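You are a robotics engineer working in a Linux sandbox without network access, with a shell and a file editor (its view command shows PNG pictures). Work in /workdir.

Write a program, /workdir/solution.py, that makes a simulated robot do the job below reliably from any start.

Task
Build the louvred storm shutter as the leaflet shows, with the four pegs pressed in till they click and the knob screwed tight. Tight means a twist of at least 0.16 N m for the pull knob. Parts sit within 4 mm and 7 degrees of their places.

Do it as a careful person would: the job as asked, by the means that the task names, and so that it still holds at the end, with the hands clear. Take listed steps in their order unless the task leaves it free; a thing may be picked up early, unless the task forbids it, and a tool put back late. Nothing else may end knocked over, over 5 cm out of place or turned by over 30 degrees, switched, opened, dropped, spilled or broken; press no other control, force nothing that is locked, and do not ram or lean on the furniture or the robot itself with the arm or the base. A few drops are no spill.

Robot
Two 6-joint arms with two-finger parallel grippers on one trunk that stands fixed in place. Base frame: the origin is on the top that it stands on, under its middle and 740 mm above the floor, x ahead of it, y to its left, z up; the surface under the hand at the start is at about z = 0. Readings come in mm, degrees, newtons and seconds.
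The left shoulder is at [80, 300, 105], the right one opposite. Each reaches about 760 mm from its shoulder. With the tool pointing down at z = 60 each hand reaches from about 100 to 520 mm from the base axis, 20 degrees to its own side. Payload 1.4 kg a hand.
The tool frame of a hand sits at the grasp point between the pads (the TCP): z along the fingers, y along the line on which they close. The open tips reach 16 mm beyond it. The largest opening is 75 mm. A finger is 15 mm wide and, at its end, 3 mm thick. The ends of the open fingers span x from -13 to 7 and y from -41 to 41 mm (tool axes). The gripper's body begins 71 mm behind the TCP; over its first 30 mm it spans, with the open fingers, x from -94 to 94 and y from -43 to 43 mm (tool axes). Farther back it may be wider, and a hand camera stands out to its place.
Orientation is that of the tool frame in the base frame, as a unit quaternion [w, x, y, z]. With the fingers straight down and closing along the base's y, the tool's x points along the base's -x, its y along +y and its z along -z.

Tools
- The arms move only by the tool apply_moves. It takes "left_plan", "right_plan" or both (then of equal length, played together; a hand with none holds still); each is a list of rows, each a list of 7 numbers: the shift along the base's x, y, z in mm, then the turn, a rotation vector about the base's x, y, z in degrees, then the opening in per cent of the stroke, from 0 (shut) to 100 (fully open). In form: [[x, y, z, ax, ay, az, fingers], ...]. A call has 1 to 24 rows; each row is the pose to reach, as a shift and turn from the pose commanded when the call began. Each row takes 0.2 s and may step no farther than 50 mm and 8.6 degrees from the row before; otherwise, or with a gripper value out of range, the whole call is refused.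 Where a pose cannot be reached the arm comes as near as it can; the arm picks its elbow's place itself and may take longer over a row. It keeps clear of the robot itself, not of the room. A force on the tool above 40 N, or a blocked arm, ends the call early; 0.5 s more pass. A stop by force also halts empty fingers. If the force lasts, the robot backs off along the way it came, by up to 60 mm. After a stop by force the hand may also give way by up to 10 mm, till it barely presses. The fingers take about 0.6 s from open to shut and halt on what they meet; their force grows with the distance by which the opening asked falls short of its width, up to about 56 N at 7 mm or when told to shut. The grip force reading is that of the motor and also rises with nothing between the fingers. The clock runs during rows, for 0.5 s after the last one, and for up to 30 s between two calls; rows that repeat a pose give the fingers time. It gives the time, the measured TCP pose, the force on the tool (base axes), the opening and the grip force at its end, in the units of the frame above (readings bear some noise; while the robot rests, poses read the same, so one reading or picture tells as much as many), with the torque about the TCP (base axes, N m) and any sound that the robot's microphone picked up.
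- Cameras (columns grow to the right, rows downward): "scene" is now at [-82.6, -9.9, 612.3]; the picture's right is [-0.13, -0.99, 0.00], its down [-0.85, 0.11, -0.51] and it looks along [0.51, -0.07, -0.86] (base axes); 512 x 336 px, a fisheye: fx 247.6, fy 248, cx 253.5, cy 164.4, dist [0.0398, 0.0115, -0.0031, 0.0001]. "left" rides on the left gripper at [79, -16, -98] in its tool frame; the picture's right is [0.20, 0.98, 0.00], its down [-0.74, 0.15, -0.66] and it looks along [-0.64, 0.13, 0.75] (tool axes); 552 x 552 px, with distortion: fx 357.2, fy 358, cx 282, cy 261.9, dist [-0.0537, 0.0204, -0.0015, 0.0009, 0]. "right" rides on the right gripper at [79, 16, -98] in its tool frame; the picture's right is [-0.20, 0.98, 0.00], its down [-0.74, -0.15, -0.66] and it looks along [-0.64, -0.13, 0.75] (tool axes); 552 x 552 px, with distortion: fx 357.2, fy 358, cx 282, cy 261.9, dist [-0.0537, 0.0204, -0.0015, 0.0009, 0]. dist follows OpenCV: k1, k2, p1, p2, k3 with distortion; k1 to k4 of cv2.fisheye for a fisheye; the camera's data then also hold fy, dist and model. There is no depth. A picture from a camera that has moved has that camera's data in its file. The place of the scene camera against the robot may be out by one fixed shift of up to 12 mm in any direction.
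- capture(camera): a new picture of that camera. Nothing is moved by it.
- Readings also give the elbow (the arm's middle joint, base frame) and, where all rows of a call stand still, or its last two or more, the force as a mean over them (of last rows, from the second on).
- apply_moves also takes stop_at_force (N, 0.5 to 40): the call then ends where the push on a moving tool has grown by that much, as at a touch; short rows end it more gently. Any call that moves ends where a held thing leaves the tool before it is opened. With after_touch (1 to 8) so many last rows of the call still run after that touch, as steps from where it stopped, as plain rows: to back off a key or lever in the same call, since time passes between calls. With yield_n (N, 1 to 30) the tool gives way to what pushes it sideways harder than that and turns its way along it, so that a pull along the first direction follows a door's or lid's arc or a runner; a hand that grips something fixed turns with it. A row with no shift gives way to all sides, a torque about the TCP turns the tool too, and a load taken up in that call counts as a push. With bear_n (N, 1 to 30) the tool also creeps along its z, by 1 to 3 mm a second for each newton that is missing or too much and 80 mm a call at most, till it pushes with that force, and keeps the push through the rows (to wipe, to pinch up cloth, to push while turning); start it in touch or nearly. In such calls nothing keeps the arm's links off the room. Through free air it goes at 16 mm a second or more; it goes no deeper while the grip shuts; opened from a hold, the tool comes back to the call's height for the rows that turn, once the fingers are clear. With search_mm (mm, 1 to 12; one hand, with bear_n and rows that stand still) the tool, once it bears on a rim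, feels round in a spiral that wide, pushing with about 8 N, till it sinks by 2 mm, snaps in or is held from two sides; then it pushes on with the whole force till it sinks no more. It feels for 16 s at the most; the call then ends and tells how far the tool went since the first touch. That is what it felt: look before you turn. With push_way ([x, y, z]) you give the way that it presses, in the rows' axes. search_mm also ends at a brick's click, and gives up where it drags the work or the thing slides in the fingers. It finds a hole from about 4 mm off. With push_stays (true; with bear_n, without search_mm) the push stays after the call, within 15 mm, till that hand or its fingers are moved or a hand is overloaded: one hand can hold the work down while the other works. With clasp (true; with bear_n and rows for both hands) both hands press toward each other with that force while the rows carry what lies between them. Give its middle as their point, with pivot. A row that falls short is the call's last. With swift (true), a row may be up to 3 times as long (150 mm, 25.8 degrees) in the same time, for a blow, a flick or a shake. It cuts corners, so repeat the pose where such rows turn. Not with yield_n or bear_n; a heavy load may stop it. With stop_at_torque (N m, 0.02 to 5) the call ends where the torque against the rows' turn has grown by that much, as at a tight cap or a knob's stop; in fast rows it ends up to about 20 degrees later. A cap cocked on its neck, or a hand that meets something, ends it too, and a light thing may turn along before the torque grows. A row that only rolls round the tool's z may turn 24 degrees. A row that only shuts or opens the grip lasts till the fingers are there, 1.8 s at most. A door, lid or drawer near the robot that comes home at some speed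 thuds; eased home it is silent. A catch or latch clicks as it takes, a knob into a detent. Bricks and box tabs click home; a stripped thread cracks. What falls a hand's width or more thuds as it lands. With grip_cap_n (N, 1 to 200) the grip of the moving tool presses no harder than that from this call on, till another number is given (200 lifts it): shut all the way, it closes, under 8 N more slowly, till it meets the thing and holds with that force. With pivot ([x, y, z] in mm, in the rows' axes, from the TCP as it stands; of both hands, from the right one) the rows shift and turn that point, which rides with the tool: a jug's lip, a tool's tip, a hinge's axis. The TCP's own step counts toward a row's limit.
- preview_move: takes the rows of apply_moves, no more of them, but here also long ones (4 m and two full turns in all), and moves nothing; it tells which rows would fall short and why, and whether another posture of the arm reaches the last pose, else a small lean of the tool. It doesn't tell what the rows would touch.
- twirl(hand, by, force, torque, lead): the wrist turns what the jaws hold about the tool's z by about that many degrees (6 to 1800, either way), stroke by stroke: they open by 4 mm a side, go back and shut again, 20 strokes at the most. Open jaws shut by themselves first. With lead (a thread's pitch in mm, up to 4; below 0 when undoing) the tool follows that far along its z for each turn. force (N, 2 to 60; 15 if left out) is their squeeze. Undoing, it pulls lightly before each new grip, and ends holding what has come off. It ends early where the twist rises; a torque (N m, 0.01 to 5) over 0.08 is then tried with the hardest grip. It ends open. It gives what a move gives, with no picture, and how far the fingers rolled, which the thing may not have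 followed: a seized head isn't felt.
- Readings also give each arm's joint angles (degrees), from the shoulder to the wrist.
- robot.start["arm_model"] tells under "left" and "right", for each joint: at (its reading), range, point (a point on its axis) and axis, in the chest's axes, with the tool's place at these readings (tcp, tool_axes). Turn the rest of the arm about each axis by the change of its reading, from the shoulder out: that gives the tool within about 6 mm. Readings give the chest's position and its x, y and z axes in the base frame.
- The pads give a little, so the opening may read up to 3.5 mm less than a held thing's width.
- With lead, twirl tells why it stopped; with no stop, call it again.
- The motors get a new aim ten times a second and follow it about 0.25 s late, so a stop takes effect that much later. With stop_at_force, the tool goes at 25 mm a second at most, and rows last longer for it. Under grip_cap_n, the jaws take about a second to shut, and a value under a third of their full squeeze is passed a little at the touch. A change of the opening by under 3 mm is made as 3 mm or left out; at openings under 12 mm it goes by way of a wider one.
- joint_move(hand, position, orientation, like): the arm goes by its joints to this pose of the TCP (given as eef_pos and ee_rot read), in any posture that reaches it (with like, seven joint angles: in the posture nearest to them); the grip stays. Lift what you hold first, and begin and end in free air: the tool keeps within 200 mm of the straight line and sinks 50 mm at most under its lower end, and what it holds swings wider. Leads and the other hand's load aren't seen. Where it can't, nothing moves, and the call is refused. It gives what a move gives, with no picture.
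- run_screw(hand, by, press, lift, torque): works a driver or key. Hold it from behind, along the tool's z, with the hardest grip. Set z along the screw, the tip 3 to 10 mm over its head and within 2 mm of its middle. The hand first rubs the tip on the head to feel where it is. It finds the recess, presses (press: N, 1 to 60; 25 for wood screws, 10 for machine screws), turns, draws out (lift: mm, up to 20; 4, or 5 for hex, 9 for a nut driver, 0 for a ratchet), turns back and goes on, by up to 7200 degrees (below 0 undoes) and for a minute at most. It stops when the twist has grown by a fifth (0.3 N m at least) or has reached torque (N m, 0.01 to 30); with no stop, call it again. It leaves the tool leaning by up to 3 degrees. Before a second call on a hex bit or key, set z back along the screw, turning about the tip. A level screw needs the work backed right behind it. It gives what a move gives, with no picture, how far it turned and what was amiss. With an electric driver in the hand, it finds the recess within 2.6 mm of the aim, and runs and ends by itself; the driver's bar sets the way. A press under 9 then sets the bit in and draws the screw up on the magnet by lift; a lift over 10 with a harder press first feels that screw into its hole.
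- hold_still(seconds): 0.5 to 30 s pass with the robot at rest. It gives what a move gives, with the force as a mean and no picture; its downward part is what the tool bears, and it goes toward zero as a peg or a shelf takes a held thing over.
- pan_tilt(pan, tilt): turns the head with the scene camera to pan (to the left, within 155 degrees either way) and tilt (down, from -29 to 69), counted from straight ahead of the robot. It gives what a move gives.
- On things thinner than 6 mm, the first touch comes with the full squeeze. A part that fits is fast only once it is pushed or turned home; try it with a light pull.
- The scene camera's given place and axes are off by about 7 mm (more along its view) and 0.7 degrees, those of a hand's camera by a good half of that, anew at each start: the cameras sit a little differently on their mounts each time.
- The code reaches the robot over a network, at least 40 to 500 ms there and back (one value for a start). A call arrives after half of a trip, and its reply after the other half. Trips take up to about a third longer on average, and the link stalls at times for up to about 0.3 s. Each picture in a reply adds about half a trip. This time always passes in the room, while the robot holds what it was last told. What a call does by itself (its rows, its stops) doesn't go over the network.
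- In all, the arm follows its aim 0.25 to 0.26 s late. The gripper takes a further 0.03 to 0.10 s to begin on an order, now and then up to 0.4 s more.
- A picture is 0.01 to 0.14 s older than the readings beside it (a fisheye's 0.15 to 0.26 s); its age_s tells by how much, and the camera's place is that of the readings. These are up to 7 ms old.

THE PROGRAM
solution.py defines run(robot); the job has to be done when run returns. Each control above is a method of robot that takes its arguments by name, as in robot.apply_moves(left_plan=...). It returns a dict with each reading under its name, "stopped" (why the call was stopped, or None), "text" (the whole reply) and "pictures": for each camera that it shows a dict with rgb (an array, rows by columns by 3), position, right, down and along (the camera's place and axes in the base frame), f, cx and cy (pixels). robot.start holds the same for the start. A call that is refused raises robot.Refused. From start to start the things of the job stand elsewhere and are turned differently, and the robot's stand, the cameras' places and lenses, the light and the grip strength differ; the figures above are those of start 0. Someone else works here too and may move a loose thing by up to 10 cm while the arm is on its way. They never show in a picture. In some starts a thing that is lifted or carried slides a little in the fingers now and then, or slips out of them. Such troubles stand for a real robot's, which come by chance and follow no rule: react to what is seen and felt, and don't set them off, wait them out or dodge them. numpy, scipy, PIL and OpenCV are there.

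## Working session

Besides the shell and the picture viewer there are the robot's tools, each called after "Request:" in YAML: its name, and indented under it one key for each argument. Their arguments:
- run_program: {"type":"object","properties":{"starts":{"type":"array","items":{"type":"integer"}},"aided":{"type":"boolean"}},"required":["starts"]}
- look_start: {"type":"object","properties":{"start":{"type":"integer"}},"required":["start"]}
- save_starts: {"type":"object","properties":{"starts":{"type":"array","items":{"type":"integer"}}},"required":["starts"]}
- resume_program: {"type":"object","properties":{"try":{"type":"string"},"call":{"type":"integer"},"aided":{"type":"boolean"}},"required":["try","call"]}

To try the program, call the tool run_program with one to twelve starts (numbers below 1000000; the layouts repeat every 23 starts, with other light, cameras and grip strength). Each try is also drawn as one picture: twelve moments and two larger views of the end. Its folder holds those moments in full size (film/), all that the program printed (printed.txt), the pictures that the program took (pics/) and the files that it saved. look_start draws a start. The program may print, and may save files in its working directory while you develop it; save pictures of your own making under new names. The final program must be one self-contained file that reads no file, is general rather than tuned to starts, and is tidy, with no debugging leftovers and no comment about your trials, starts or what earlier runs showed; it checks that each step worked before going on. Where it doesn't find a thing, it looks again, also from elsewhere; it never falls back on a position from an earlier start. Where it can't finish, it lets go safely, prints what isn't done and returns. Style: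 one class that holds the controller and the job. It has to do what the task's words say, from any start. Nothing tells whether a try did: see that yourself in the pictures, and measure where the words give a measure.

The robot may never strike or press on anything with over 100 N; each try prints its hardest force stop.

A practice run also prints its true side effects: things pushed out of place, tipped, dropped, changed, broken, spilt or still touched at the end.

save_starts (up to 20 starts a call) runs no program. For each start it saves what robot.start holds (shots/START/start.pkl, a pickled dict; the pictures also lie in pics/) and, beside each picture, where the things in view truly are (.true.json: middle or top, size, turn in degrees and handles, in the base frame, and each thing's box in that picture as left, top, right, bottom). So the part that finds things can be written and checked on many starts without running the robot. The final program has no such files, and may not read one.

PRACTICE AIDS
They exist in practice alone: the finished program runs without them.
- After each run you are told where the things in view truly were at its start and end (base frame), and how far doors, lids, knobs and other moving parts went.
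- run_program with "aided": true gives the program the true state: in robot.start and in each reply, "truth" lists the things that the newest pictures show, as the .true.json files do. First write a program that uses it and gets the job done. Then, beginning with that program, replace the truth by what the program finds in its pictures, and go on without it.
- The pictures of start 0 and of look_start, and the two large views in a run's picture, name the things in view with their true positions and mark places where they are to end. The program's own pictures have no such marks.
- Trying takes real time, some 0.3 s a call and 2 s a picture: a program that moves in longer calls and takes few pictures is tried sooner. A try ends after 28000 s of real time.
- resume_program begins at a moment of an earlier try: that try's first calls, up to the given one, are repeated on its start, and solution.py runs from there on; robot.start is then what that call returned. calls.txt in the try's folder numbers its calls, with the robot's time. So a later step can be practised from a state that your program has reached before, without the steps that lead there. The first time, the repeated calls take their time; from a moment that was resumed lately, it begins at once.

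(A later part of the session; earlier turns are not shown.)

Request:
run_program:
  starts: [23,24,25,26,27,28,29,30,31,32,33,34]
  aided: true

```text
start 23: the program crashed; ended at 29 s after 16 calls; force stops 0; side effects: none; picture: runs/016_start23/film.png
truly, at the start (base frame, mm): louvre slat middle [305.0, 366.0, 29.0], turned -96.0 degrees; louvre slat middle [302.0, 335.0, 29.0], turned -96.0 degrees; louvre slat middle [299.0, 304.0, 29.0], turned -96.0 degrees; louvre slat middle [295.0, 273.0, 29.0], turned -96.0 degrees; louvre slat middle [292.0, 242.0, 29.0], turned -96.0 degrees; louvre slat middle [289.0, 211.0, 29.0], turned -96.0 degrees; louvre slat middle [286.0, 181.0, 29.0], turned -96.0 degrees; cover strip middle [295.0, -289.0, 20.0], turned 1.0 degrees; cover strip middle [296.0, -343.0, 20.0], turned 1.0 degrees; shutter peg middle [480.0, -382.0, 8.0], turned 97.0 degrees; shutter peg middle [29.0, -166.0, 8.0], turned -167.0 degrees; shutter peg middle [143.0, -530.0, 8.0], turned 126.0 degrees; shutter peg middle [502.0, -162.0, 8.0], turned 72.0 degrees; pull knob middle [543.0, -330.0, 14.0], turned -124.0 degrees; slat holder middle [295.0, 273.0, 11.0], turned -96.0 degrees; bead rest middle [295.0, -316.0, 7.0], turned -89.0 degrees
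truly, at the end (base frame, mm): louvre slat middle [305.0, 366.0, 29.0], turned -96.0 degrees; louvre slat middle [302.0, 335.0, 29.0], turned -96.0 degrees; louvre slat middle [299.0, 304.0, 29.0], turned -96.0 degrees; louvre slat middle [295.0, 273.0, 29.0], turned -96.0 degrees; louvre slat middle [292.0, 242.0, 29.0], turned -96.0 degrees; louvre slat middle [289.0, 211.0, 29.0], turned -96.0 degrees; louvre slat middle [286.0, 181.0, 29.0], turned -96.0 degrees; cover strip middle [295.0, -289.0, 20.0], turned 1.0 degrees; cover strip middle [296.0, -343.0, 20.0], turned 1.0 degrees; shutter peg middle [29.0, -166.0, 8.0], turned -167.0 degrees; shutter peg middle [143.0, -530.0, 8.0], turned 126.0 degrees; pull knob middle [543.0, -330.0, 14.0], turned -124.0 degrees
Traceback (most recent call last):
  File "solution.py", line 1226, in run
    for arm in d.arms: d.follow(arm, [np.array([0, -50, 62, -30, 90, 0.])])
                       ~~~~~~~~^^^^^^^^^^^^^^^^^^^^^^^^^^^^^^^^^^^^^^^^^^^^
  File "solution.py", line 736, in follow
    reply = self.sweep(arm, aims, pace)
  File "solution.py", line 725, in sweep
    return self.play(arm, np.column_stack([np.interp(at, progress, column) for column in fine.T]), **options)
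           ~~~~~~~~~^^^^^^^^^^^^^^^^^^^^^^^^^^^^^^^^^^^^^^^^^^^^^^^^^^^^^^^^^^^^^^^^^^^^^^^^^^^^^^^^^^^^^^^^^
  File "solution.py", line 1156, in play
    try: return super().play(arm, aims, **o)
                ~~~~~~~~~~~~^^^^^^^^^^^^^^^^
  File "solution.py", line 712, in play
    raise Setback(f"the {arm.hand} arm was stopped: {reply['stopped'] or 'out of reach'}")
<run_path>.Setback: the left arm was stopped: out of reach

start 24: the program crashed; ended at 6 s after 2 calls; force stops 0; side effects: none; picture: runs/016_start24/film.png
truly, at the start (base frame, mm): louvre slat middle [252.0, 67.0, 29.0], turned -124.0 degrees; louvre slat middle [235.0, 41.0, 29.0], turned -124.0 degrees; louvre slat middle [218.0, 15.0, 29.0], turned -124.0 degrees; louvre slat middle [200.0, -10.0, 29.0], turned -124.0 degrees; louvre slat middle [183.0, -36.0, 29.0], turned -124.0 degrees; louvre slat middle [166.0, -62.0, 29.0], turned -124.0 degrees; louvre slat middle [148.0, -87.0, 29.0], turned -124.0 degrees; cover strip middle [320.0, -596.0, 20.0], turned -1.0 degrees; cover strip middle [320.0, -650.0, 20.0], turned -1.0 degrees; shutter peg middle [126.0, -512.0, 8.0], turned 44.0 degrees; shutter peg middle [673.0, -615.0, 8.0], turned -38.0 degrees; shutter frame middle [313.0, -360.0, 30.0], turned -90.0 degrees; leaflet middle [631.0, -238.0, 133.0], turned -85.0 degrees; paint tin middle [738.0, 190.0, 53.0], turned -80.0 degrees; bead rest middle [320.0, -623.0, 7.0], turned -91.0 degrees; slat holder middle [200.0, -10.0, 11.0], turned -124.0 degrees
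truly, at the end (base frame, mm): louvre slat middle [252.0, 67.0, 29.0], turned -124.0 degrees; louvre slat middle [235.0, 41.0, 29.0], turned -124.0 degrees; louvre slat middle [218.0, 15.0, 29.0], turned -124.0 degrees; louvre slat middle [200.0, -10.0, 29.0], turned -124.0 degrees; louvre slat middle [183.0, -36.0, 29.0], turned -124.0 degrees; louvre slat middle [166.0, -62.0, 29.0], turned -124.0 degrees; louvre slat middle [148.0, -87.0, 29.0], turned -124.0 degrees; cover strip middle [320.0, -596.0, 20.0], turned -1.0 degrees; cover strip middle [320.0, -650.0, 20.0], turned -1.0 degrees; shutter peg middle [126.0, -512.0, 8.0], turned 44.0 degrees; shutter peg middle [673.0, -615.0, 8.0], turned -38.0 degrees; shutter frame middle [313.0, -360.0, 30.0], turned -90.0 degrees; leaflet middle [631.0, -238.0, 133.0], turned -85.0 degrees; bead rest middle [320.0, -623.0, 7.0], turned -91.0 degrees; slat holder middle [200.0, -10.0, 11.0], turned -124.0 degrees
Traceback (most recent call last):
  File "solution.py", line 1222, in run
    d.reset_aim(arm); d.follow(arm, [arm.q - [0, 25, 0, 0, 0, 0], np.array([0, -50, 62, 48, 90, 0.])])
                      ~~~~~~~~^^^^^^^^^^^^^^^^^^^^^^^^^^^^^^^^^^^^^^^^^^^^^^^^^^^^^^^^^^^^^^^^^^^^^^^^
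  File "solution.py", line 736, in follow
    reply = self.sweep(arm, aims, pace)
  File "solution.py", line 725, in sweep
    return self.play(arm, np.column_stack([np.interp(at, progress, column) for column in fine.T]), **options)
           ~~~~~~~~~^^^^^^^^^^^^^^^^^^^^^^^^^^^^^^^^^^^^^^^^^^^^^^^^^^^^^^^^^^^^^^^^^^^^^^^^^^^^^^^^^^^^^^^^^
  File "solution.py", line 1156, in play
    try: return super().play(arm, aims, **o)
                ~~~~~~~~~~~~^^^^^^^^^^^^^^^^
  File "solution.py", line 712, in play
    raise Setback(f"the {arm.hand} arm was stopped: {reply['stopped'] or 'out of reach'}")
<run_path>.Setback: the left arm was stopped: out of reach

start 25: the program crashed; ended at 29 s after 16 calls; force stops 0; side effects: none; picture: runs/016_start25/film.png
truly, at the start (base frame, mm): louvre slat middle [342.0, 171.0, 29.0], turned -89.0 degrees; louvre slat middle [343.0, 140.0, 29.0], turned -89.0 degrees; louvre slat middle [344.0, 109.0, 29.0], turned -89.0 degrees; louvre slat middle [344.0, 78.0, 29.0], turned -89.0 degrees; louvre slat middle [345.0, 47.0, 29.0], turned -89.0 degrees; louvre slat middle [346.0, 16.0, 29.0], turned -89.0 degrees; louvre slat middle [347.0, -15.0, 29.0], turned -89.0 degrees; cover strip middle [225.0, -487.0, 19.0], turned 4.0 degrees; cover strip middle [372.0, -541.0, 20.0], turned 3.0 degrees; shutter peg middle [318.0, -773.0, 8.0], turned 139.0 degrees; shutter peg middle [494.0, -449.0, 8.0], turned 87.0 degrees; shutter peg middle [75.0, -593.0, 8.0], turned -169.0 degrees; pull knob middle [494.0, -327.0, 14.0], turned 3.0 degrees; shutter frame middle [313.0, -260.0, 30.0], turned -90.0 degrees; slat holder middle [344.0, 78.0, 11.0], turned -89.0 degrees; bead rest middle [338.0, -535.0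, 7.0], turned -90.0 degrees
truly, at the end (base frame, mm): louvre slat middle [342.0, 171.0, 29.0], turned -89.0 degrees; louvre slat middle [343.0, 140.0, 29.0], turned -89.0 degrees; louvre slat middle [344.0, 109.0, 29.0], turned -89.0 degrees; louvre slat middle [344.0, 78.0, 29.0], turned -89.0 degrees; louvre slat middle [345.0, 47.0, 29.0], turned -89.0 degrees; louvre slat middle [346.0, 16.0, 29.0], turned -89.0 degrees; louvre slat middle [347.0, -15.0, 29.0], turned -89.0 degrees; cover strip middle [225.0, -487.0, 19.0], turned 4.0 degrees; cover strip middle [372.0, -541.0, 20.0], turned 3.0 degrees; shutter peg middle [75.0, -593.0, 8.0], turned -169.0 degrees; pull knob middle [494.0, -327.0, 14.0], turned 3.0 degrees
Traceback (most recent call last):
  File "solution.py", line 1226, in run
    for arm in d.arms: d.follow(arm, [np.array([0, -50, 62, -30, 90, 0.])])
                       ~~~~~~~~^^^^^^^^^^^^^^^^^^^^^^^^^^^^^^^^^^^^^^^^^^^^
  File "solution.py", line 736, in follow
    reply = self.sweep(arm, aims, pace)
  File "solution.py", line 725, in sweep
    return self.play(arm, np.column_stack([np.interp(at, progress, column) for column in fine.T]), **options)
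           ~~~~~~~~~^^^^^^^^^^^^^^^^^^^^^^^^^^^^^^^^^^^^^^^^^^^^^^^^^^^^^^^^^^^^^^^^^^^^^^^^^^^^^^^^^^^^^^^^^
  File "solution.py", line 1156, in play
    try: return super().play(arm, aims, **o)
                ~~~~~~~~~~~~^^^^^^^^^^^^^^^^
  File "solution.py", line 712, in play
    raise Setback(f"the {arm.hand} arm was stopped: {reply['stopped'] or 'out of reach'}")
<run_path>.Setback: the left arm was stopped: out of reach

start 26: the program crashed; ended at 30 s after 16 calls; force stops 0; side effects: none; picture: runs/016_start26/film.png
truly, at the start (base frame, mm): louvre slat middle [350.0, 198.0, 29.0], turned -84.0 degrees; louvre slat middle [353.0, 167.0, 29.0], turned -84.0 degrees; louvre slat middle [357.0, 136.0, 29.0], turned -84.0 degrees; louvre slat middle [360.0, 105.0, 29.0], turned -84.0 degrees; louvre slat middle [364.0, 74.0, 29.0], turned -84.0 degrees; louvre slat middle [367.0, 44.0, 29.0], turned -84.0 degrees; louvre slat middle [371.0, 13.0, 29.0], turned -84.0 degrees; cover strip middle [520.0, -281.0, 6.0], turned -82.0 degrees; cover strip middle [361.0, -545.0, 20.0], turned -1.0 degrees; shutter peg middle [84.0, -520.0, 8.0], turned 175.0 degrees; shutter peg middle [110.0, -451.0, 8.0], turned -53.0 degrees; shutter peg middle [58.0, -653.0, 8.0], turned -26.0 degrees; pull knob middle [433.0, -683.0, 14.0], turned 72.0 degrees; shutter frame middle [313.0, -260.0, 30.0], turned -90.0 degrees; slat holder middle [360.0, 105.0, 11.0], turned -84.0 degrees; bead rest middle [361.0, -518.0, 7.0], turned -91.0 degrees
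truly, at the end (base frame, mm): louvre slat middle [350.0, 198.0, 29.0], turned -84.0 degrees; louvre slat middle [353.0, 167.0, 29.0], turned -84.0 degrees; louvre slat middle [357.0, 136.0, 29.0], turned -84.0 degrees; louvre slat middle [360.0, 105.0, 29.0], turned -84.0 degrees; louvre slat middle [364.0, 74.0, 29.0], turned -84.0 degrees; louvre slat middle [367.0, 44.0, 29.0], turned -84.0 degrees; louvre slat middle [371.0, 13.0, 29.0], turned -84.0 degrees; cover strip middle [520.0, -281.0, 6.0], turned -82.0 degrees; cover strip middle [361.0, -545.0, 20.0], turned -1.0 degrees; shutter peg middle [84.0, -520.0, 8.0], turned 175.0 degrees; shutter peg middle [110.0, -451.0, 8.0], turned -53.0 degrees; shutter peg middle [58.0, -653.0, 8.0], turned -26.0 degrees; pull knob middle [433.0, -683.0, 14.0], turned 72.0 degrees
Traceback (most recent call last):
  File "solution.py", line 1226, in run
    for arm in d.arms: d.follow(arm, [np.array([0, -50, 62, -30, 90, 0.])])
                       ~~~~~~~~^^^^^^^^^^^^^^^^^^^^^^^^^^^^^^^^^^^^^^^^^^^^
  File "solution.py", line 736, in follow
    reply = self.sweep(arm, aims, pace)
  File "solution.py", line 725, in sweep
    return self.play(arm, np.column_stack([np.interp(at, progress, column) for column in fine.T]), **options)
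           ~~~~~~~~~^^^^^^^^^^^^^^^^^^^^^^^^^^^^^^^^^^^^^^^^^^^^^^^^^^^^^^^^^^^^^^^^^^^^^^^^^^^^^^^^^^^^^^^^^
  File "solution.py", line 1156, in play
    try: return super().play(arm, aims, **o)
                ~~~~~~~~~~~~^^^^^^^^^^^^^^^^
  File "solution.py", line 712, in play
    raise Setback(f"the {arm.hand} arm was stopped: {reply['stopped'] or 'out of reach'}")
<run_path>.Setback: the left arm was stopped: out of reach

start 27: the program crashed; ended at 36 s after 16 calls; force stops 0; side effects: none; picture: runs/016_start27/film.png
truly, at the start (base frame, mm): louvre slat middle [269.0, 191.0, 29.0], turned -74.0 degrees; louvre slat middle [278.0, 161.0, 29.0], turned -74.0 degrees; louvre slat middle [287.0, 132.0, 29.0], turned -74.0 degrees; louvre slat middle [296.0, 102.0, 29.0], turned -74.0 degrees; louvre slat middle [304.0, 72.0, 29.0], turned -74.0 degrees; louvre slat middle [313.0, 43.0, 29.0], turned -74.0 degrees; louvre slat middle [322.0, 13.0, 29.0], turned -74.0 degrees; cover strip middle [188.0, -491.0, 16.0], turned -5.0 degrees; cover strip middle [338.0, -562.0, 20.0], turned 0.0 degrees; shutter peg middle [412.0, -743.0, 8.0], turned -43.0 degrees; shutter peg middle [558.0, -669.0, 8.0], turned 18.0 degrees; shutter peg middle [154.0, -558.0, 8.0], turned 150.0 degrees; pull knob middle [555.0, -426.0, 14.0], turned -77.0 degrees; peg block middle [293.0, -645.0, 11.0], turned -90.0 degrees; bead rest middle [338.0, -535.0, 7.0], turned -90.0 degrees; slat holder middle [296.0, 102.0, 11.0], turned -74.0 degrees
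truly, at the end (base frame, mm): louvre slat middle [269.0, 191.0, 29.0], turned -74.0 degrees; louvre slat middle [278.0, 161.0, 29.0], turned -74.0 degrees; louvre slat middle [287.0, 132.0, 29.0], turned -74.0 degrees; louvre slat middle [296.0, 102.0, 29.0], turned -74.0 degrees; louvre slat middle [304.0, 72.0, 29.0], turned -74.0 degrees; louvre slat middle [313.0, 43.0, 29.0], turned -74.0 degrees; louvre slat middle [322.0, 13.0, 29.0], turned -74.0 degrees; cover strip middle [188.0, -491.0, 16.0], turned -5.0 degrees; cover strip middle [338.0, -562.0, 20.0], turned 0.0 degrees; pull knob middle [555.0, -426.0, 14.0], turned -77.0 degrees
Traceback (most recent call last):
  File "solution.py", line 1226, in run
    for arm in d.arms: d.follow(arm, [np.array([0, -50, 62, -30, 90, 0.])])
                       ~~~~~~~~^^^^^^^^^^^^^^^^^^^^^^^^^^^^^^^^^^^^^^^^^^^^
  File "solution.py", line 736, in follow
    reply = self.sweep(arm, aims, pace)
  File "solution.py", line 725, in sweep
    return self.play(arm, np.column_stack([np.interp(at, progress, column) for column in fine.T]), **options)
           ~~~~~~~~~^^^^^^^^^^^^^^^^^^^^^^^^^^^^^^^^^^^^^^^^^^^^^^^^^^^^^^^^^^^^^^^^^^^^^^^^^^^^^^^^^^^^^^^^^
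  File "solution.py", line 1156, in play
    try: return super().play(arm, aims, **o)
                ~~~~~~~~~~~~^^^^^^^^^^^^^^^^
  File "solution.py", line 712, in play
    raise Setback(f"the {arm.hand} arm was stopped: {reply['stopped'] or 'out of reach'}")
<run_path>.Setback: the left arm was stopped: out of reach

start 28: the program crashed; ended at 31 s after 16 calls; force stops 0; side effects: none; picture: runs/016_start28/film.png
truly, at the start (base frame, mm): louvre slat middle [273.0, 200.0, 29.0], turned -113.0 degrees; louvre slat middle [261.0, 171.0, 29.0], turned -113.0 degrees; louvre slat middle [249.0, 143.0, 29.0], turned -113.0 degrees; louvre slat middle [237.0, 114.0, 29.0], turned -113.0 degrees; louvre slat middle [225.0, 86.0, 29.0], turned -113.0 degrees; louvre slat middle [212.0, 57.0, 29.0], turned -113.0 degrees; louvre slat middle [200.0, 29.0, 29.0], turned -113.0 degrees; cover strip middle [339.0, -494.0, 20.0], turned -173.0 degrees; cover strip middle [376.0, -564.0, 20.0], turned 11.0 degrees; shutter peg middle [42.0, -477.0, 8.0], turned -128.0 degrees; shutter peg middle [54.0, -586.0, 8.0], turned -74.0 degrees; shutter frame middle [313.0, -260.0, 30.0], turned -90.0 degrees; leaflet middle [654.0, -377.0, 133.0], turned -84.0 degrees; slat holder middle [237.0, 114.0, 11.0], turned -113.0 degrees; bead rest middle [371.0, -537.0, 7.0], turned -79.0 degrees; paint tin middle [738.0, 290.0, 53.0], turned -80.0 degrees
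truly, at the end (base frame, mm): louvre slat middle [273.0, 200.0, 29.0], turned -113.0 degrees; louvre slat middle [261.0, 171.0, 29.0], turned -113.0 degrees; louvre slat middle [249.0, 143.0, 29.0], turned -113.0 degrees; louvre slat middle [237.0, 114.0, 29.0], turned -113.0 degrees; louvre slat middle [225.0, 86.0, 29.0], turned -113.0 degrees; louvre slat middle [212.0, 57.0, 29.0], turned -113.0 degrees; louvre slat middle [200.0, 29.0, 29.0], turned -113.0 degrees; cover strip middle [339.0, -494.0, 20.0], turned -173.0 degrees; cover strip middle [376.0, -564.0, 20.0], turned 11.0 degrees; shutter peg middle [42.0, -477.0, 8.0], turned -128.0 degrees; shutter peg middle [54.0, -586.0, 8.0], turned -74.0 degrees; pull knob middle [537.0, -730.0, 14.0], turned 13.0 degrees
Traceback (most recent call last):
  File "solution.py", line 1226, in run
    for arm in d.arms: d.follow(arm, [np.array([0, -50, 62, -30, 90, 0.])])
                       ~~~~~~~~^^^^^^^^^^^^^^^^^^^^^^^^^^^^^^^^^^^^^^^^^^^^
  File "solution.py", line 736, in follow
    reply = self.sweep(arm, aims, pace)
  File "solution.py", line 725, in sweep
    return self.play(arm, np.column_stack([np.interp(at, progress, column) for column in fine.T]), **options)
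           ~~~~~~~~~^^^^^^^^^^^^^^^^^^^^^^^^^^^^^^^^^^^^^^^^^^^^^^^^^^^^^^^^^^^^^^^^^^^^^^^^^^^^^^^^^^^^^^^^^
  File "solution.py", line 1156, in play
    try: return super().play(arm, aims, **o)
                ~~~~~~~~~~~~^^^^^^^^^^^^^^^^
  File "solution.py", line 712, in play
    raise Setback(f"the {arm.hand} arm was stopped: {reply['stopped'] or 'out of reach'}")
<run_path>.Setback: the left arm was stopped: out of reach

start 29: the program crashed; ended at 29 s after 16 calls; force stops 0; side effects: none; picture: runs/016_start29/film.png
truly, at the start (base frame, mm): louvre slat middle [442.0, 194.0, 29.0], turned -90.0 degrees; louvre slat middle [442.0, 163.0, 29.0], turned -90.0 degrees; louvre slat middle [442.0, 132.0, 29.0], turned -90.0 degrees; louvre slat middle [442.0, 101.0, 29.0], turned -90.0 degrees; louvre slat middle [442.0, 70.0, 29.0], turned -90.0 degrees; louvre slat middle [441.0, 39.0, 29.0], turned -90.0 degrees; louvre slat middle [441.0, 8.0, 29.0], turned -90.0 degrees; cover strip middle [224.0, -760.0, 6.0], turned -22.0 degrees; cover strip middle [134.0, -517.0, 14.0], turned -171.0 degrees; shutter peg middle [143.0, -607.0, 8.0], turned 151.0 degrees; shutter peg middle [91.0, -436.0, 8.0], turned -93.0 degrees; shutter peg middle [500.0, -369.0, 8.0], turned -94.0 degrees; pull knob middle [642.0, -637.0, 14.0], turned 15.0 degrees; shutter frame middle [313.0, -260.0, 30.0], turned -90.0 degrees; slat holder middle [442.0, 101.0, 11.0], turned -90.0 degrees; bead rest middle [338.0, -535.0, 7.0], turned -90.0 degrees
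truly, at the end (base frame, mm): louvre slat middle [442.0, 194.0, 29.0], turned -90.0 degrees; louvre slat middle [442.0, 163.0, 29.0], turned -90.0 degrees; louvre slat middle [442.0, 132.0, 29.0], turned -90.0 degrees; louvre slat middle [442.0, 101.0, 29.0], turned -90.0 degrees; louvre slat middle [442.0, 70.0, 29.0], turned -90.0 degrees; louvre slat middle [441.0, 39.0, 29.0], turned -90.0 degrees; louvre slat middle [441.0, 8.0, 29.0], turned -90.0 degrees; cover strip middle [224.0, -760.0, 6.0], turned -22.0 degrees; cover strip middle [134.0, -517.0, 14.0], turned -171.0 degrees; shutter peg middle [91.0, -436.0, 8.0], turned -93.0 degrees
Traceback (most recent call last):
  File "solution.py", line 1226, in run
    for arm in d.arms: d.follow(arm, [np.array([0, -50, 62, -30, 90, 0.])])
                       ~~~~~~~~^^^^^^^^^^^^^^^^^^^^^^^^^^^^^^^^^^^^^^^^^^^^
  File "solution.py", line 736, in follow
    reply = self.sweep(arm, aims, pace)
  File "solution.py", line 725, in sweep
    return self.play(arm, np.column_stack([np.interp(at, progress, column) for column in fine.T]), **options)
           ~~~~~~~~~^^^^^^^^^^^^^^^^^^^^^^^^^^^^^^^^^^^^^^^^^^^^^^^^^^^^^^^^^^^^^^^^^^^^^^^^^^^^^^^^^^^^^^^^^
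  File "solution.py", line 1156, in play
    try: return super().play(arm, aims, **o)
                ~~~~~~~~~~~~^^^^^^^^^^^^^^^^
  File "solution.py", line 712, in play
    raise Setback(f"the {arm.hand} arm was stopped: {reply['stopped'] or 'out of reach'}")
<run_path>.Setback: the left arm was stopped: out of reach

start 30: the program crashed; ended at 32 s after 16 calls; force stops 0; side effects: none; picture: runs/016_start30/film.png
truly, at the start (base frame, mm): louvre slat middle [340.0, 280.0, 29.0], turned -90.0 degrees; louvre slat middle [340.0, 249.0, 29.0], turned -90.0 degrees; louvre slat middle [340.0, 218.0, 29.0], turned -90.0 degrees; louvre slat middle [340.0, 187.0, 29.0], turned -90.0 degrees; louvre slat middle [340.0, 156.0, 29.0], turned -90.0 degrees; louvre slat middle [341.0, 125.0, 29.0], turned -90.0 degrees; louvre slat middle [341.0, 94.0, 29.0], turned -90.0 degrees; cover strip middle [310.0, -417.0, 20.0], turned -2.0 degrees; cover strip middle [308.0, -471.0, 20.0], turned -2.0 degrees; shutter peg middle [136.0, -584.0, 8.0], turned -94.0 degrees; shutter peg middle [509.0, -240.0, 8.0], turned -63.0 degrees; shutter peg middle [549.0, -534.0, 8.0], turned 166.0 degrees; pull knob middle [431.0, -534.0, 14.0], turned -7.0 degrees; slat holder middle [340.0, 187.0, 11.0], turned -90.0 degrees; shutter frame middle [313.0, -160.0, 30.0], turned -90.0 degrees; bead rest middle [309.0, -444.0, 7.0], turned -92.0 degrees
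truly, at the end (base frame, mm): louvre slat middle [340.0, 280.0, 29.0], turned -90.0 degrees; louvre slat middle [340.0, 249.0, 29.0], turned -90.0 degrees; louvre slat middle [340.0, 218.0, 29.0], turned -90.0 degrees; louvre slat middle [340.0, 187.0, 29.0], turned -90.0 degrees; louvre slat middle [340.0, 156.0, 29.0], turned -90.0 degrees; louvre slat middle [341.0, 125.0, 29.0], turned -90.0 degrees; louvre slat middle [341.0, 94.0, 29.0], turned -90.0 degrees; cover strip middle [310.0, -417.0, 20.0], turned -2.0 degrees; cover strip middle [308.0, -471.0, 20.0], turned -2.0 degrees; pull knob middle [431.0, -534.0, 14.0], turned -7.0 degrees
Traceback (most recent call last):
  File "solution.py", line 1226, in run
    for arm in d.arms: d.follow(arm, [np.array([0, -50, 62, -30, 90, 0.])])
                       ~~~~~~~~^^^^^^^^^^^^^^^^^^^^^^^^^^^^^^^^^^^^^^^^^^^^
  File "solution.py", line 736, in follow
    reply = self.sweep(arm, aims, pace)
  File "solution.py", line 725, in sweep
    return self.play(arm, np.column_stack([np.interp(at, progress, column) for column in fine.T]), **options)
           ~~~~~~~~~^^^^^^^^^^^^^^^^^^^^^^^^^^^^^^^^^^^^^^^^^^^^^^^^^^^^^^^^^^^^^^^^^^^^^^^^^^^^^^^^^^^^^^^^^
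  File "solution.py", line 1156, in play
    try: return super().play(arm, aims, **o)
                ~~~~~~~~~~~~^^^^^^^^^^^^^^^^
  File "solution.py", line 712, in play
    raise Setback(f"the {arm.hand} arm was stopped: {reply['stopped'] or 'out of reach'}")
<run_path>.Setback: the left arm was stopped: out of reach

start 31: the program crashed; ended at 14 s after 5 calls; force stops 0; side effects: none; picture: runs/016_start31/film.png
truly, at the start (base frame, mm): louvre slat middle [324.0, 557.0, 29.0], turned -88.0 degrees; louvre slat middle [325.0, 526.0, 29.0], turned -88.0 degrees; louvre slat middle [327.0, 495.0, 29.0], turned -88.0 degrees; louvre slat middle [328.0, 464.0, 29.0], turned -88.0 degrees; louvre slat middle [329.0, 433.0, 29.0], turned -88.0 degrees; louvre slat middle [330.0, 402.0, 29.0], turned -88.0 degrees; louvre slat middle [331.0, 371.0, 29.0], turned -88.0 degrees; cover strip middle [210.0, -72.0, 10.0], turned -5.0 degrees; cover strip middle [306.0, -161.0, 20.0], turned 3.0 degrees; shutter peg middle [508.0, -308.0, 8.0], turned -34.0 degrees; shutter peg middle [340.0, -269.0, 8.0], turned -99.0 degrees; shutter peg middle [186.0, -317.0, 8.0], turned -145.0 degrees; shutter peg middle [484.0, -115.0, 8.0], turned 77.0 degrees; pull knob middle [545.0, -146.0, 14.0], turned -29.0 degrees; peg block middle [271.0, -239.0, 11.0], turned -86.0 degrees; slat holder middle [328.0, 464.0, 11.0], turned -88.0 degrees
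truly, at the end (base frame, mm): louvre slat middle [324.0, 557.0, 29.0], turned -88.0 degrees; louvre slat middle [325.0, 526.0, 29.0], turned -88.0 degrees; louvre slat middle [327.0, 495.0, 29.0], turned -88.0 degrees; louvre slat middle [328.0, 464.0, 29.0], turned -88.0 degrees; louvre slat middle [329.0, 433.0, 29.0], turned -88.0 degrees; louvre slat middle [330.0, 402.0, 29.0], turned -88.0 degrees; louvre slat middle [331.0, 371.0, 29.0], turned -88.0 degrees; cover strip middle [210.0, -72.0, 10.0], turned -5.0 degrees; cover strip middle [306.0, -161.0, 20.0], turned 3.0 degrees; shutter peg middle [508.0, -308.0, 8.0], turned -34.0 degrees; shutter peg middle [186.0, -317.0, 8.0], turned -145.0 degrees; shutter peg middle [484.0, -115.0, 8.0], turned 77.0 degrees; pull knob middle [545.0, -146.0, 14.0], turned -29.0 degrees
Traceback (most recent call last):
  File "solution.py", line 1222, in run
    d.reset_aim(arm); d.follow(arm, [arm.q - [0, 25, 0, 0, 0, 0], np.array([0, -50, 62, 48, 90, 0.])])
                      ~~~~~~~~^^^^^^^^^^^^^^^^^^^^^^^^^^^^^^^^^^^^^^^^^^^^^^^^^^^^^^^^^^^^^^^^^^^^^^^^
  File "solution.py", line 736, in follow
    reply = self.sweep(arm, aims, pace)
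  File "solution.py", line 725, in sweep
    return self.play(arm, np.column_stack([np.interp(at, progress, column) for column in fine.T]), **options)
           ~~~~~~~~~^^^^^^^^^^^^^^^^^^^^^^^^^^^^^^^^^^^^^^^^^^^^^^^^^^^^^^^^^^^^^^^^^^^^^^^^^^^^^^^^^^^^^^^^^
  File "solution.py", line 1156, in play
    try: return super().play(arm, aims, **o)
                ~~~~~~~~~~~~^^^^^^^^^^^^^^^^
  File "solution.py", line 712, in play
    raise Setback(f"the {arm.hand} arm was stopped: {reply['stopped'] or 'out of reach'}")
<run_path>.Setback: the right arm was stopped: out of reach

start 32: the program crashed; ended at 5 s after 2 calls; force stops 0; side effects: none; picture: runs/016_start32/film.png
truly, at the start (base frame, mm): louvre slat middle [350.0, 487.0, 29.0], turned -76.0 degrees; louvre slat middle [358.0, 457.0, 29.0], turned -76.0 degrees; louvre slat middle [365.0, 426.0, 29.0], turned -76.0 degrees; louvre slat middle [373.0, 396.0, 29.0], turned -76.0 degrees; louvre slat middle [380.0, 366.0, 29.0], turned -76.0 degrees; louvre slat middle [388.0, 336.0, 29.0], turned -76.0 degrees; louvre slat middle [395.0, 306.0, 29.0], turned -76.0 degrees; cover strip middle [301.0, -178.0, 6.0], turned -180.0 degrees; cover strip middle [275.0, -274.0, 20.0], turned -1.0 degrees; shutter peg middle [91.0, -124.0, 8.0], turned 42.0 degrees; shutter peg middle [26.0, -140.0, 8.0], turned -179.0 degrees; shutter peg middle [365.0, -467.0, 8.0], turned -78.0 degrees; shutter peg middle [354.0, -382.0, 8.0], turned -178.0 degrees; pull knob middle [279.0, -428.0, 14.0], turned -142.0 degrees; slat holder middle [373.0, 396.0, 11.0], turned -76.0 degrees; bead rest middle [275.0, -247.0, 7.0], turned -91.0 degrees
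truly, at the end (base frame, mm): louvre slat middle [350.0, 487.0, 29.0], turned -76.0 degrees; louvre slat middle [358.0, 457.0, 29.0], turned -76.0 degrees; louvre slat middle [365.0, 426.0, 29.0], turned -76.0 degrees; louvre slat middle [373.0, 396.0, 29.0], turned -76.0 degrees; louvre slat middle [380.0, 366.0, 29.0], turned -76.0 degrees; louvre slat middle [388.0, 336.0, 29.0], turned -76.0 degrees; louvre slat middle [395.0, 306.0, 29.0], turned -76.0 degrees; cover strip middle [301.0, -178.0, 6.0], turned -180.0 degrees; cover strip middle [275.0, -274.0, 20.0], turned -1.0 degrees; shutter peg middle [91.0, -124.0, 8.0], turned 42.0 degrees; shutter peg middle [26.0, -140.0, 8.0], turned -179.0 degrees; shutter peg middle [365.0, -467.0, 8.0], turned -78.0 degrees; shutter peg middle [354.0, -382.0, 8.0], turned -178.0 degrees; pull knob middle [279.0, -428.0, 14.0], turned -142.0 degrees; bead rest middle [275.0, -247.0, 7.0], turned -91.0 degrees; peg block middle [243.0, -345.0, 11.0], turned -90.0 degrees
Traceback (most recent call last):
  File "solution.py", line 1222, in run
    d.reset_aim(arm); d.follow(arm, [arm.q - [0, 25, 0, 0, 0, 0], np.array([0, -50, 62, 48, 90, 0.])])
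                      ~~~~~~~~^^^^^^^^^^^^^^^^^^^^^^^^^^^^^^^^^^^^^^^^^^^^^^^^^^^^^^^^^^^^^^^^^^^^^^^^
  File "solution.py", line 736, in follow
    reply = self.sweep(arm, aims, pace)
  File "solution.py", line 725, in sweep
    return self.play(arm, np.column_stack([np.interp(at, progress, column) for column in fine.T]), **options)
           ~~~~~~~~~^^^^^^^^^^^^^^^^^^^^^^^^^^^^^^^^^^^^^^^^^^^^^^^^^^^^^^^^^^^^^^^^^^^^^^^^^^^^^^^^^^^^^^^^^
  File "solution.py", line 1156, in play
    try: return super().play(arm, aims, **o)
                ~~~~~~~~~~~~^^^^^^^^^^^^^^^^
  File "solution.py", line 712, in play
    raise Setback(f"the {arm.hand} arm was stopped: {reply['stopped'] or 'out of reach'}")
<run_path>.Setback: the left arm was stopped: out of reach

start 33: the program crashed; ended at 28 s after 16 calls; force stops 0; side effects: none; picture: runs/016_start33/film.png
truly, at the start (base frame, mm): louvre slat middle [270.0, 699.0, 29.0], turned -100.0 degrees; louvre slat middle [264.0, 668.0, 29.0], turned -100.0 degrees; louvre slat middle [259.0, 638.0, 29.0], turned -100.0 degrees; louvre slat middle [254.0, 607.0, 29.0], turned -100.0 degrees; louvre slat middle [249.0, 577.0, 29.0], turned -100.0 degrees; louvre slat middle [244.0, 546.0, 29.0], turned -100.0 degrees; louvre slat middle [238.0, 516.0, 29.0], turned -100.0 degrees; cover strip middle [124.0, 20.0, 6.0], turned 85.0 degrees; cover strip middle [462.0, -118.0, 14.0], turned -81.0 degrees; shutter peg middle [293.0, -225.0, 8.0], turned 139.0 degrees; shutter peg middle [175.0, -244.0, 8.0], turned -105.0 degrees; shutter peg middle [200.0, -25.0, 8.0], turned -167.0 degrees; shutter peg middle [474.0, 116.0, 8.0], turned -156.0 degrees; pull knob middle [655.0, -6.0, 14.0], turned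 124.0 degrees; shutter frame middle [313.0, 240.0, 30.0], turned -90.0 degrees; peg block middle [293.0, -145.0, 11.0], turned -90.0 degrees
truly, at the end (base frame, mm): louvre slat middle [270.0, 699.0, 29.0], turned -100.0 degrees; louvre slat middle [264.0, 668.0, 29.0], turned -100.0 degrees; louvre slat middle [259.0, 638.0, 29.0], turned -100.0 degrees; louvre slat middle [254.0, 607.0, 29.0], turned -100.0 degrees; louvre slat middle [249.0, 577.0, 29.0], turned -100.0 degrees; louvre slat middle [244.0, 546.0, 29.0], turned -100.0 degrees; louvre slat middle [238.0, 516.0, 29.0], turned -100.0 degrees; cover strip middle [124.0, 20.0, 6.0], turned 85.0 degrees; cover strip middle [462.0, -118.0, 14.0], turned -81.0 degrees; shutter peg middle [293.0, -225.0, 8.0], turned 139.0 degrees; shutter peg middle [175.0, -244.0, 8.0], turned -105.0 degrees; shutter peg middle [200.0, -25.0, 8.0], turned -167.0 degrees; shutter peg middle [474.0, 116.0, 8.0], turned -156.0 degrees; pull knob middle [655.0, -6.0, 14.0], turned 124.0 degrees
Traceback (most recent call last):
  File "solution.py", line 1226, in run
    for arm in d.arms: d.follow(arm, [np.array([0, -50, 62, -30, 90, 0.])])
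                       ~~~~~~~~^^^^^^^^^^^^^^^^^^^^^^^^^^^^^^^^^^^^^^^^^^^^
  File "solution.py", line 736, in follow
    reply = self.sweep(arm, aims, pace)
  File "solution.py", line 725, in sweep
    return self.play(arm, np.column_stack([np.interp(at, progress, column) for column in fine.T]), **options)
           ~~~~~~~~~^^^^^^^^^^^^^^^^^^^^^^^^^^^^^^^^^^^^^^^^^^^^^^^^^^^^^^^^^^^^^^^^^^^^^^^^^^^^^^^^^^^^^^^^^
  File "solution.py", line 1156, in play
    try: return super().play(arm, aims, **o)
                ~~~~~~~~~~~~^^^^^^^^^^^^^^^^
  File "solution.py", line 712, in play
    raise Setback(f"the {arm.hand} arm was stopped: {reply['stopped'] or 'out of reach'}")
<run_path>.Setback: the left arm was stopped: out of reach

start 34: the program crashed; ended at 5 s after 2 calls; force stops 0; side effects: none; picture: runs/016_start34/film.png
truly, at the start (base frame, mm): louvre slat middle [390.0, 93.0, 29.0], turned -119.0 degrees; louvre slat middle [376.0, 66.0, 29.0], turned -119.0 degrees; louvre slat middle [361.0, 39.0, 29.0], turned -119.0 degrees; louvre slat middle [346.0, 12.0, 29.0], turned -119.0 degrees; louvre slat middle [331.0, -15.0, 29.0], turned -119.0 degrees; louvre slat middle [316.0, -43.0, 29.0], turned -119.0 degrees; louvre slat middle [301.0, -70.0, 29.0], turned -119.0 degrees; cover strip middle [168.0, -630.0, 18.0], turned 176.0 degrees; cover strip middle [552.0, -689.0, 6.0], turned -159.0 degrees; shutter peg middle [50.0, -449.0, 8.0], turned -56.0 degrees; shutter peg middle [74.0, -495.0, 8.0], turned -159.0 degrees; pull knob middle [50.0, -763.0, 14.0], turned -23.0 degrees; shutter frame middle [263.0, -310.0, 30.0], turned -90.0 degrees; leaflet middle [643.0, -294.0, 133.0], turned -97.0 degrees; paint tin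 middle [688.0, 240.0, 53.0], turned -80.0 degrees; slat holder middle [346.0, 12.0, 11.0], turned -119.0 degrees
truly, at the end (base frame, mm): louvre slat middle [390.0, 93.0, 29.0], turned -119.0 degrees; louvre slat middle [376.0, 66.0, 29.0], turned -119.0 degrees; louvre slat middle [361.0, 39.0, 29.0], turned -119.0 degrees; louvre slat middle [346.0, 12.0, 29.0], turned -119.0 degrees; louvre slat middle [331.0, -15.0, 29.0], turned -119.0 degrees; louvre slat middle [316.0, -43.0, 29.0], turned -119.0 degrees; louvre slat middle [301.0, -70.0, 29.0], turned -119.0 degrees; cover strip middle [168.0, -630.0, 18.0], turned 176.0 degrees; cover strip middle [552.0, -689.0, 6.0], turned -159.0 degrees; shutter peg middle [50.0, -449.0, 8.0], turned -56.0 degrees; shutter peg middle [74.0, -495.0, 8.0], turned -159.0 degrees; pull knob middle [50.0, -763.0, 14.0], turned -23.0 degrees; shutter frame middle [263.0, -310.0, 30.0], turned -90.0 degrees; leaflet middle [643.0, -294.0, 133.0], turned -97.0 degrees; slat holder middle [346.0, 12.0, 11.0], turned -119.0 degrees; bead rest middle [288.0, -585.0, 7.0], turned -90.0 degrees
Traceback (most recent call last):
  File "solution.py", line 1222, in run
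    d.reset_aim(arm); d.follow(arm, [arm.q - [0, 25, 0, 0, 0, 0], np.array([0, -50, 62, 48, 90, 0.])])
                      ~~~~~~~~^^^^^^^^^^^^^^^^^^^^^^^^^^^^^^^^^^^^^^^^^^^^^^^^^^^^^^^^^^^^^^^^^^^^^^^^
  File "solution.py", line 736, in follow
    reply = self.sweep(arm, aims, pace)
  File "solution.py", line 725, in sweep
    return self.play(arm, np.column_stack([np.interp(at, progress, column) for column in fine.T]), **options)
           ~~~~~~~~~^^^^^^^^^^^^^^^^^^^^^^^^^^^^^^^^^^^^^^^^^^^^^^^^^^^^^^^^^^^^^^^^^^^^^^^^^^^^^^^^^^^^^^^^^
  File "solution.py", line 1156, in play
    try: return super().play(arm, aims, **o)
                ~~~~~~~~~~~~^^^^^^^^^^^^^^^^
  File "solution.py", line 712, in play
    raise Setback(f"the {arm.hand} arm was stopped: {reply['stopped'] or 'out of reach'}")
<run_path>.Setback: the left arm was stopped: out of reach
```

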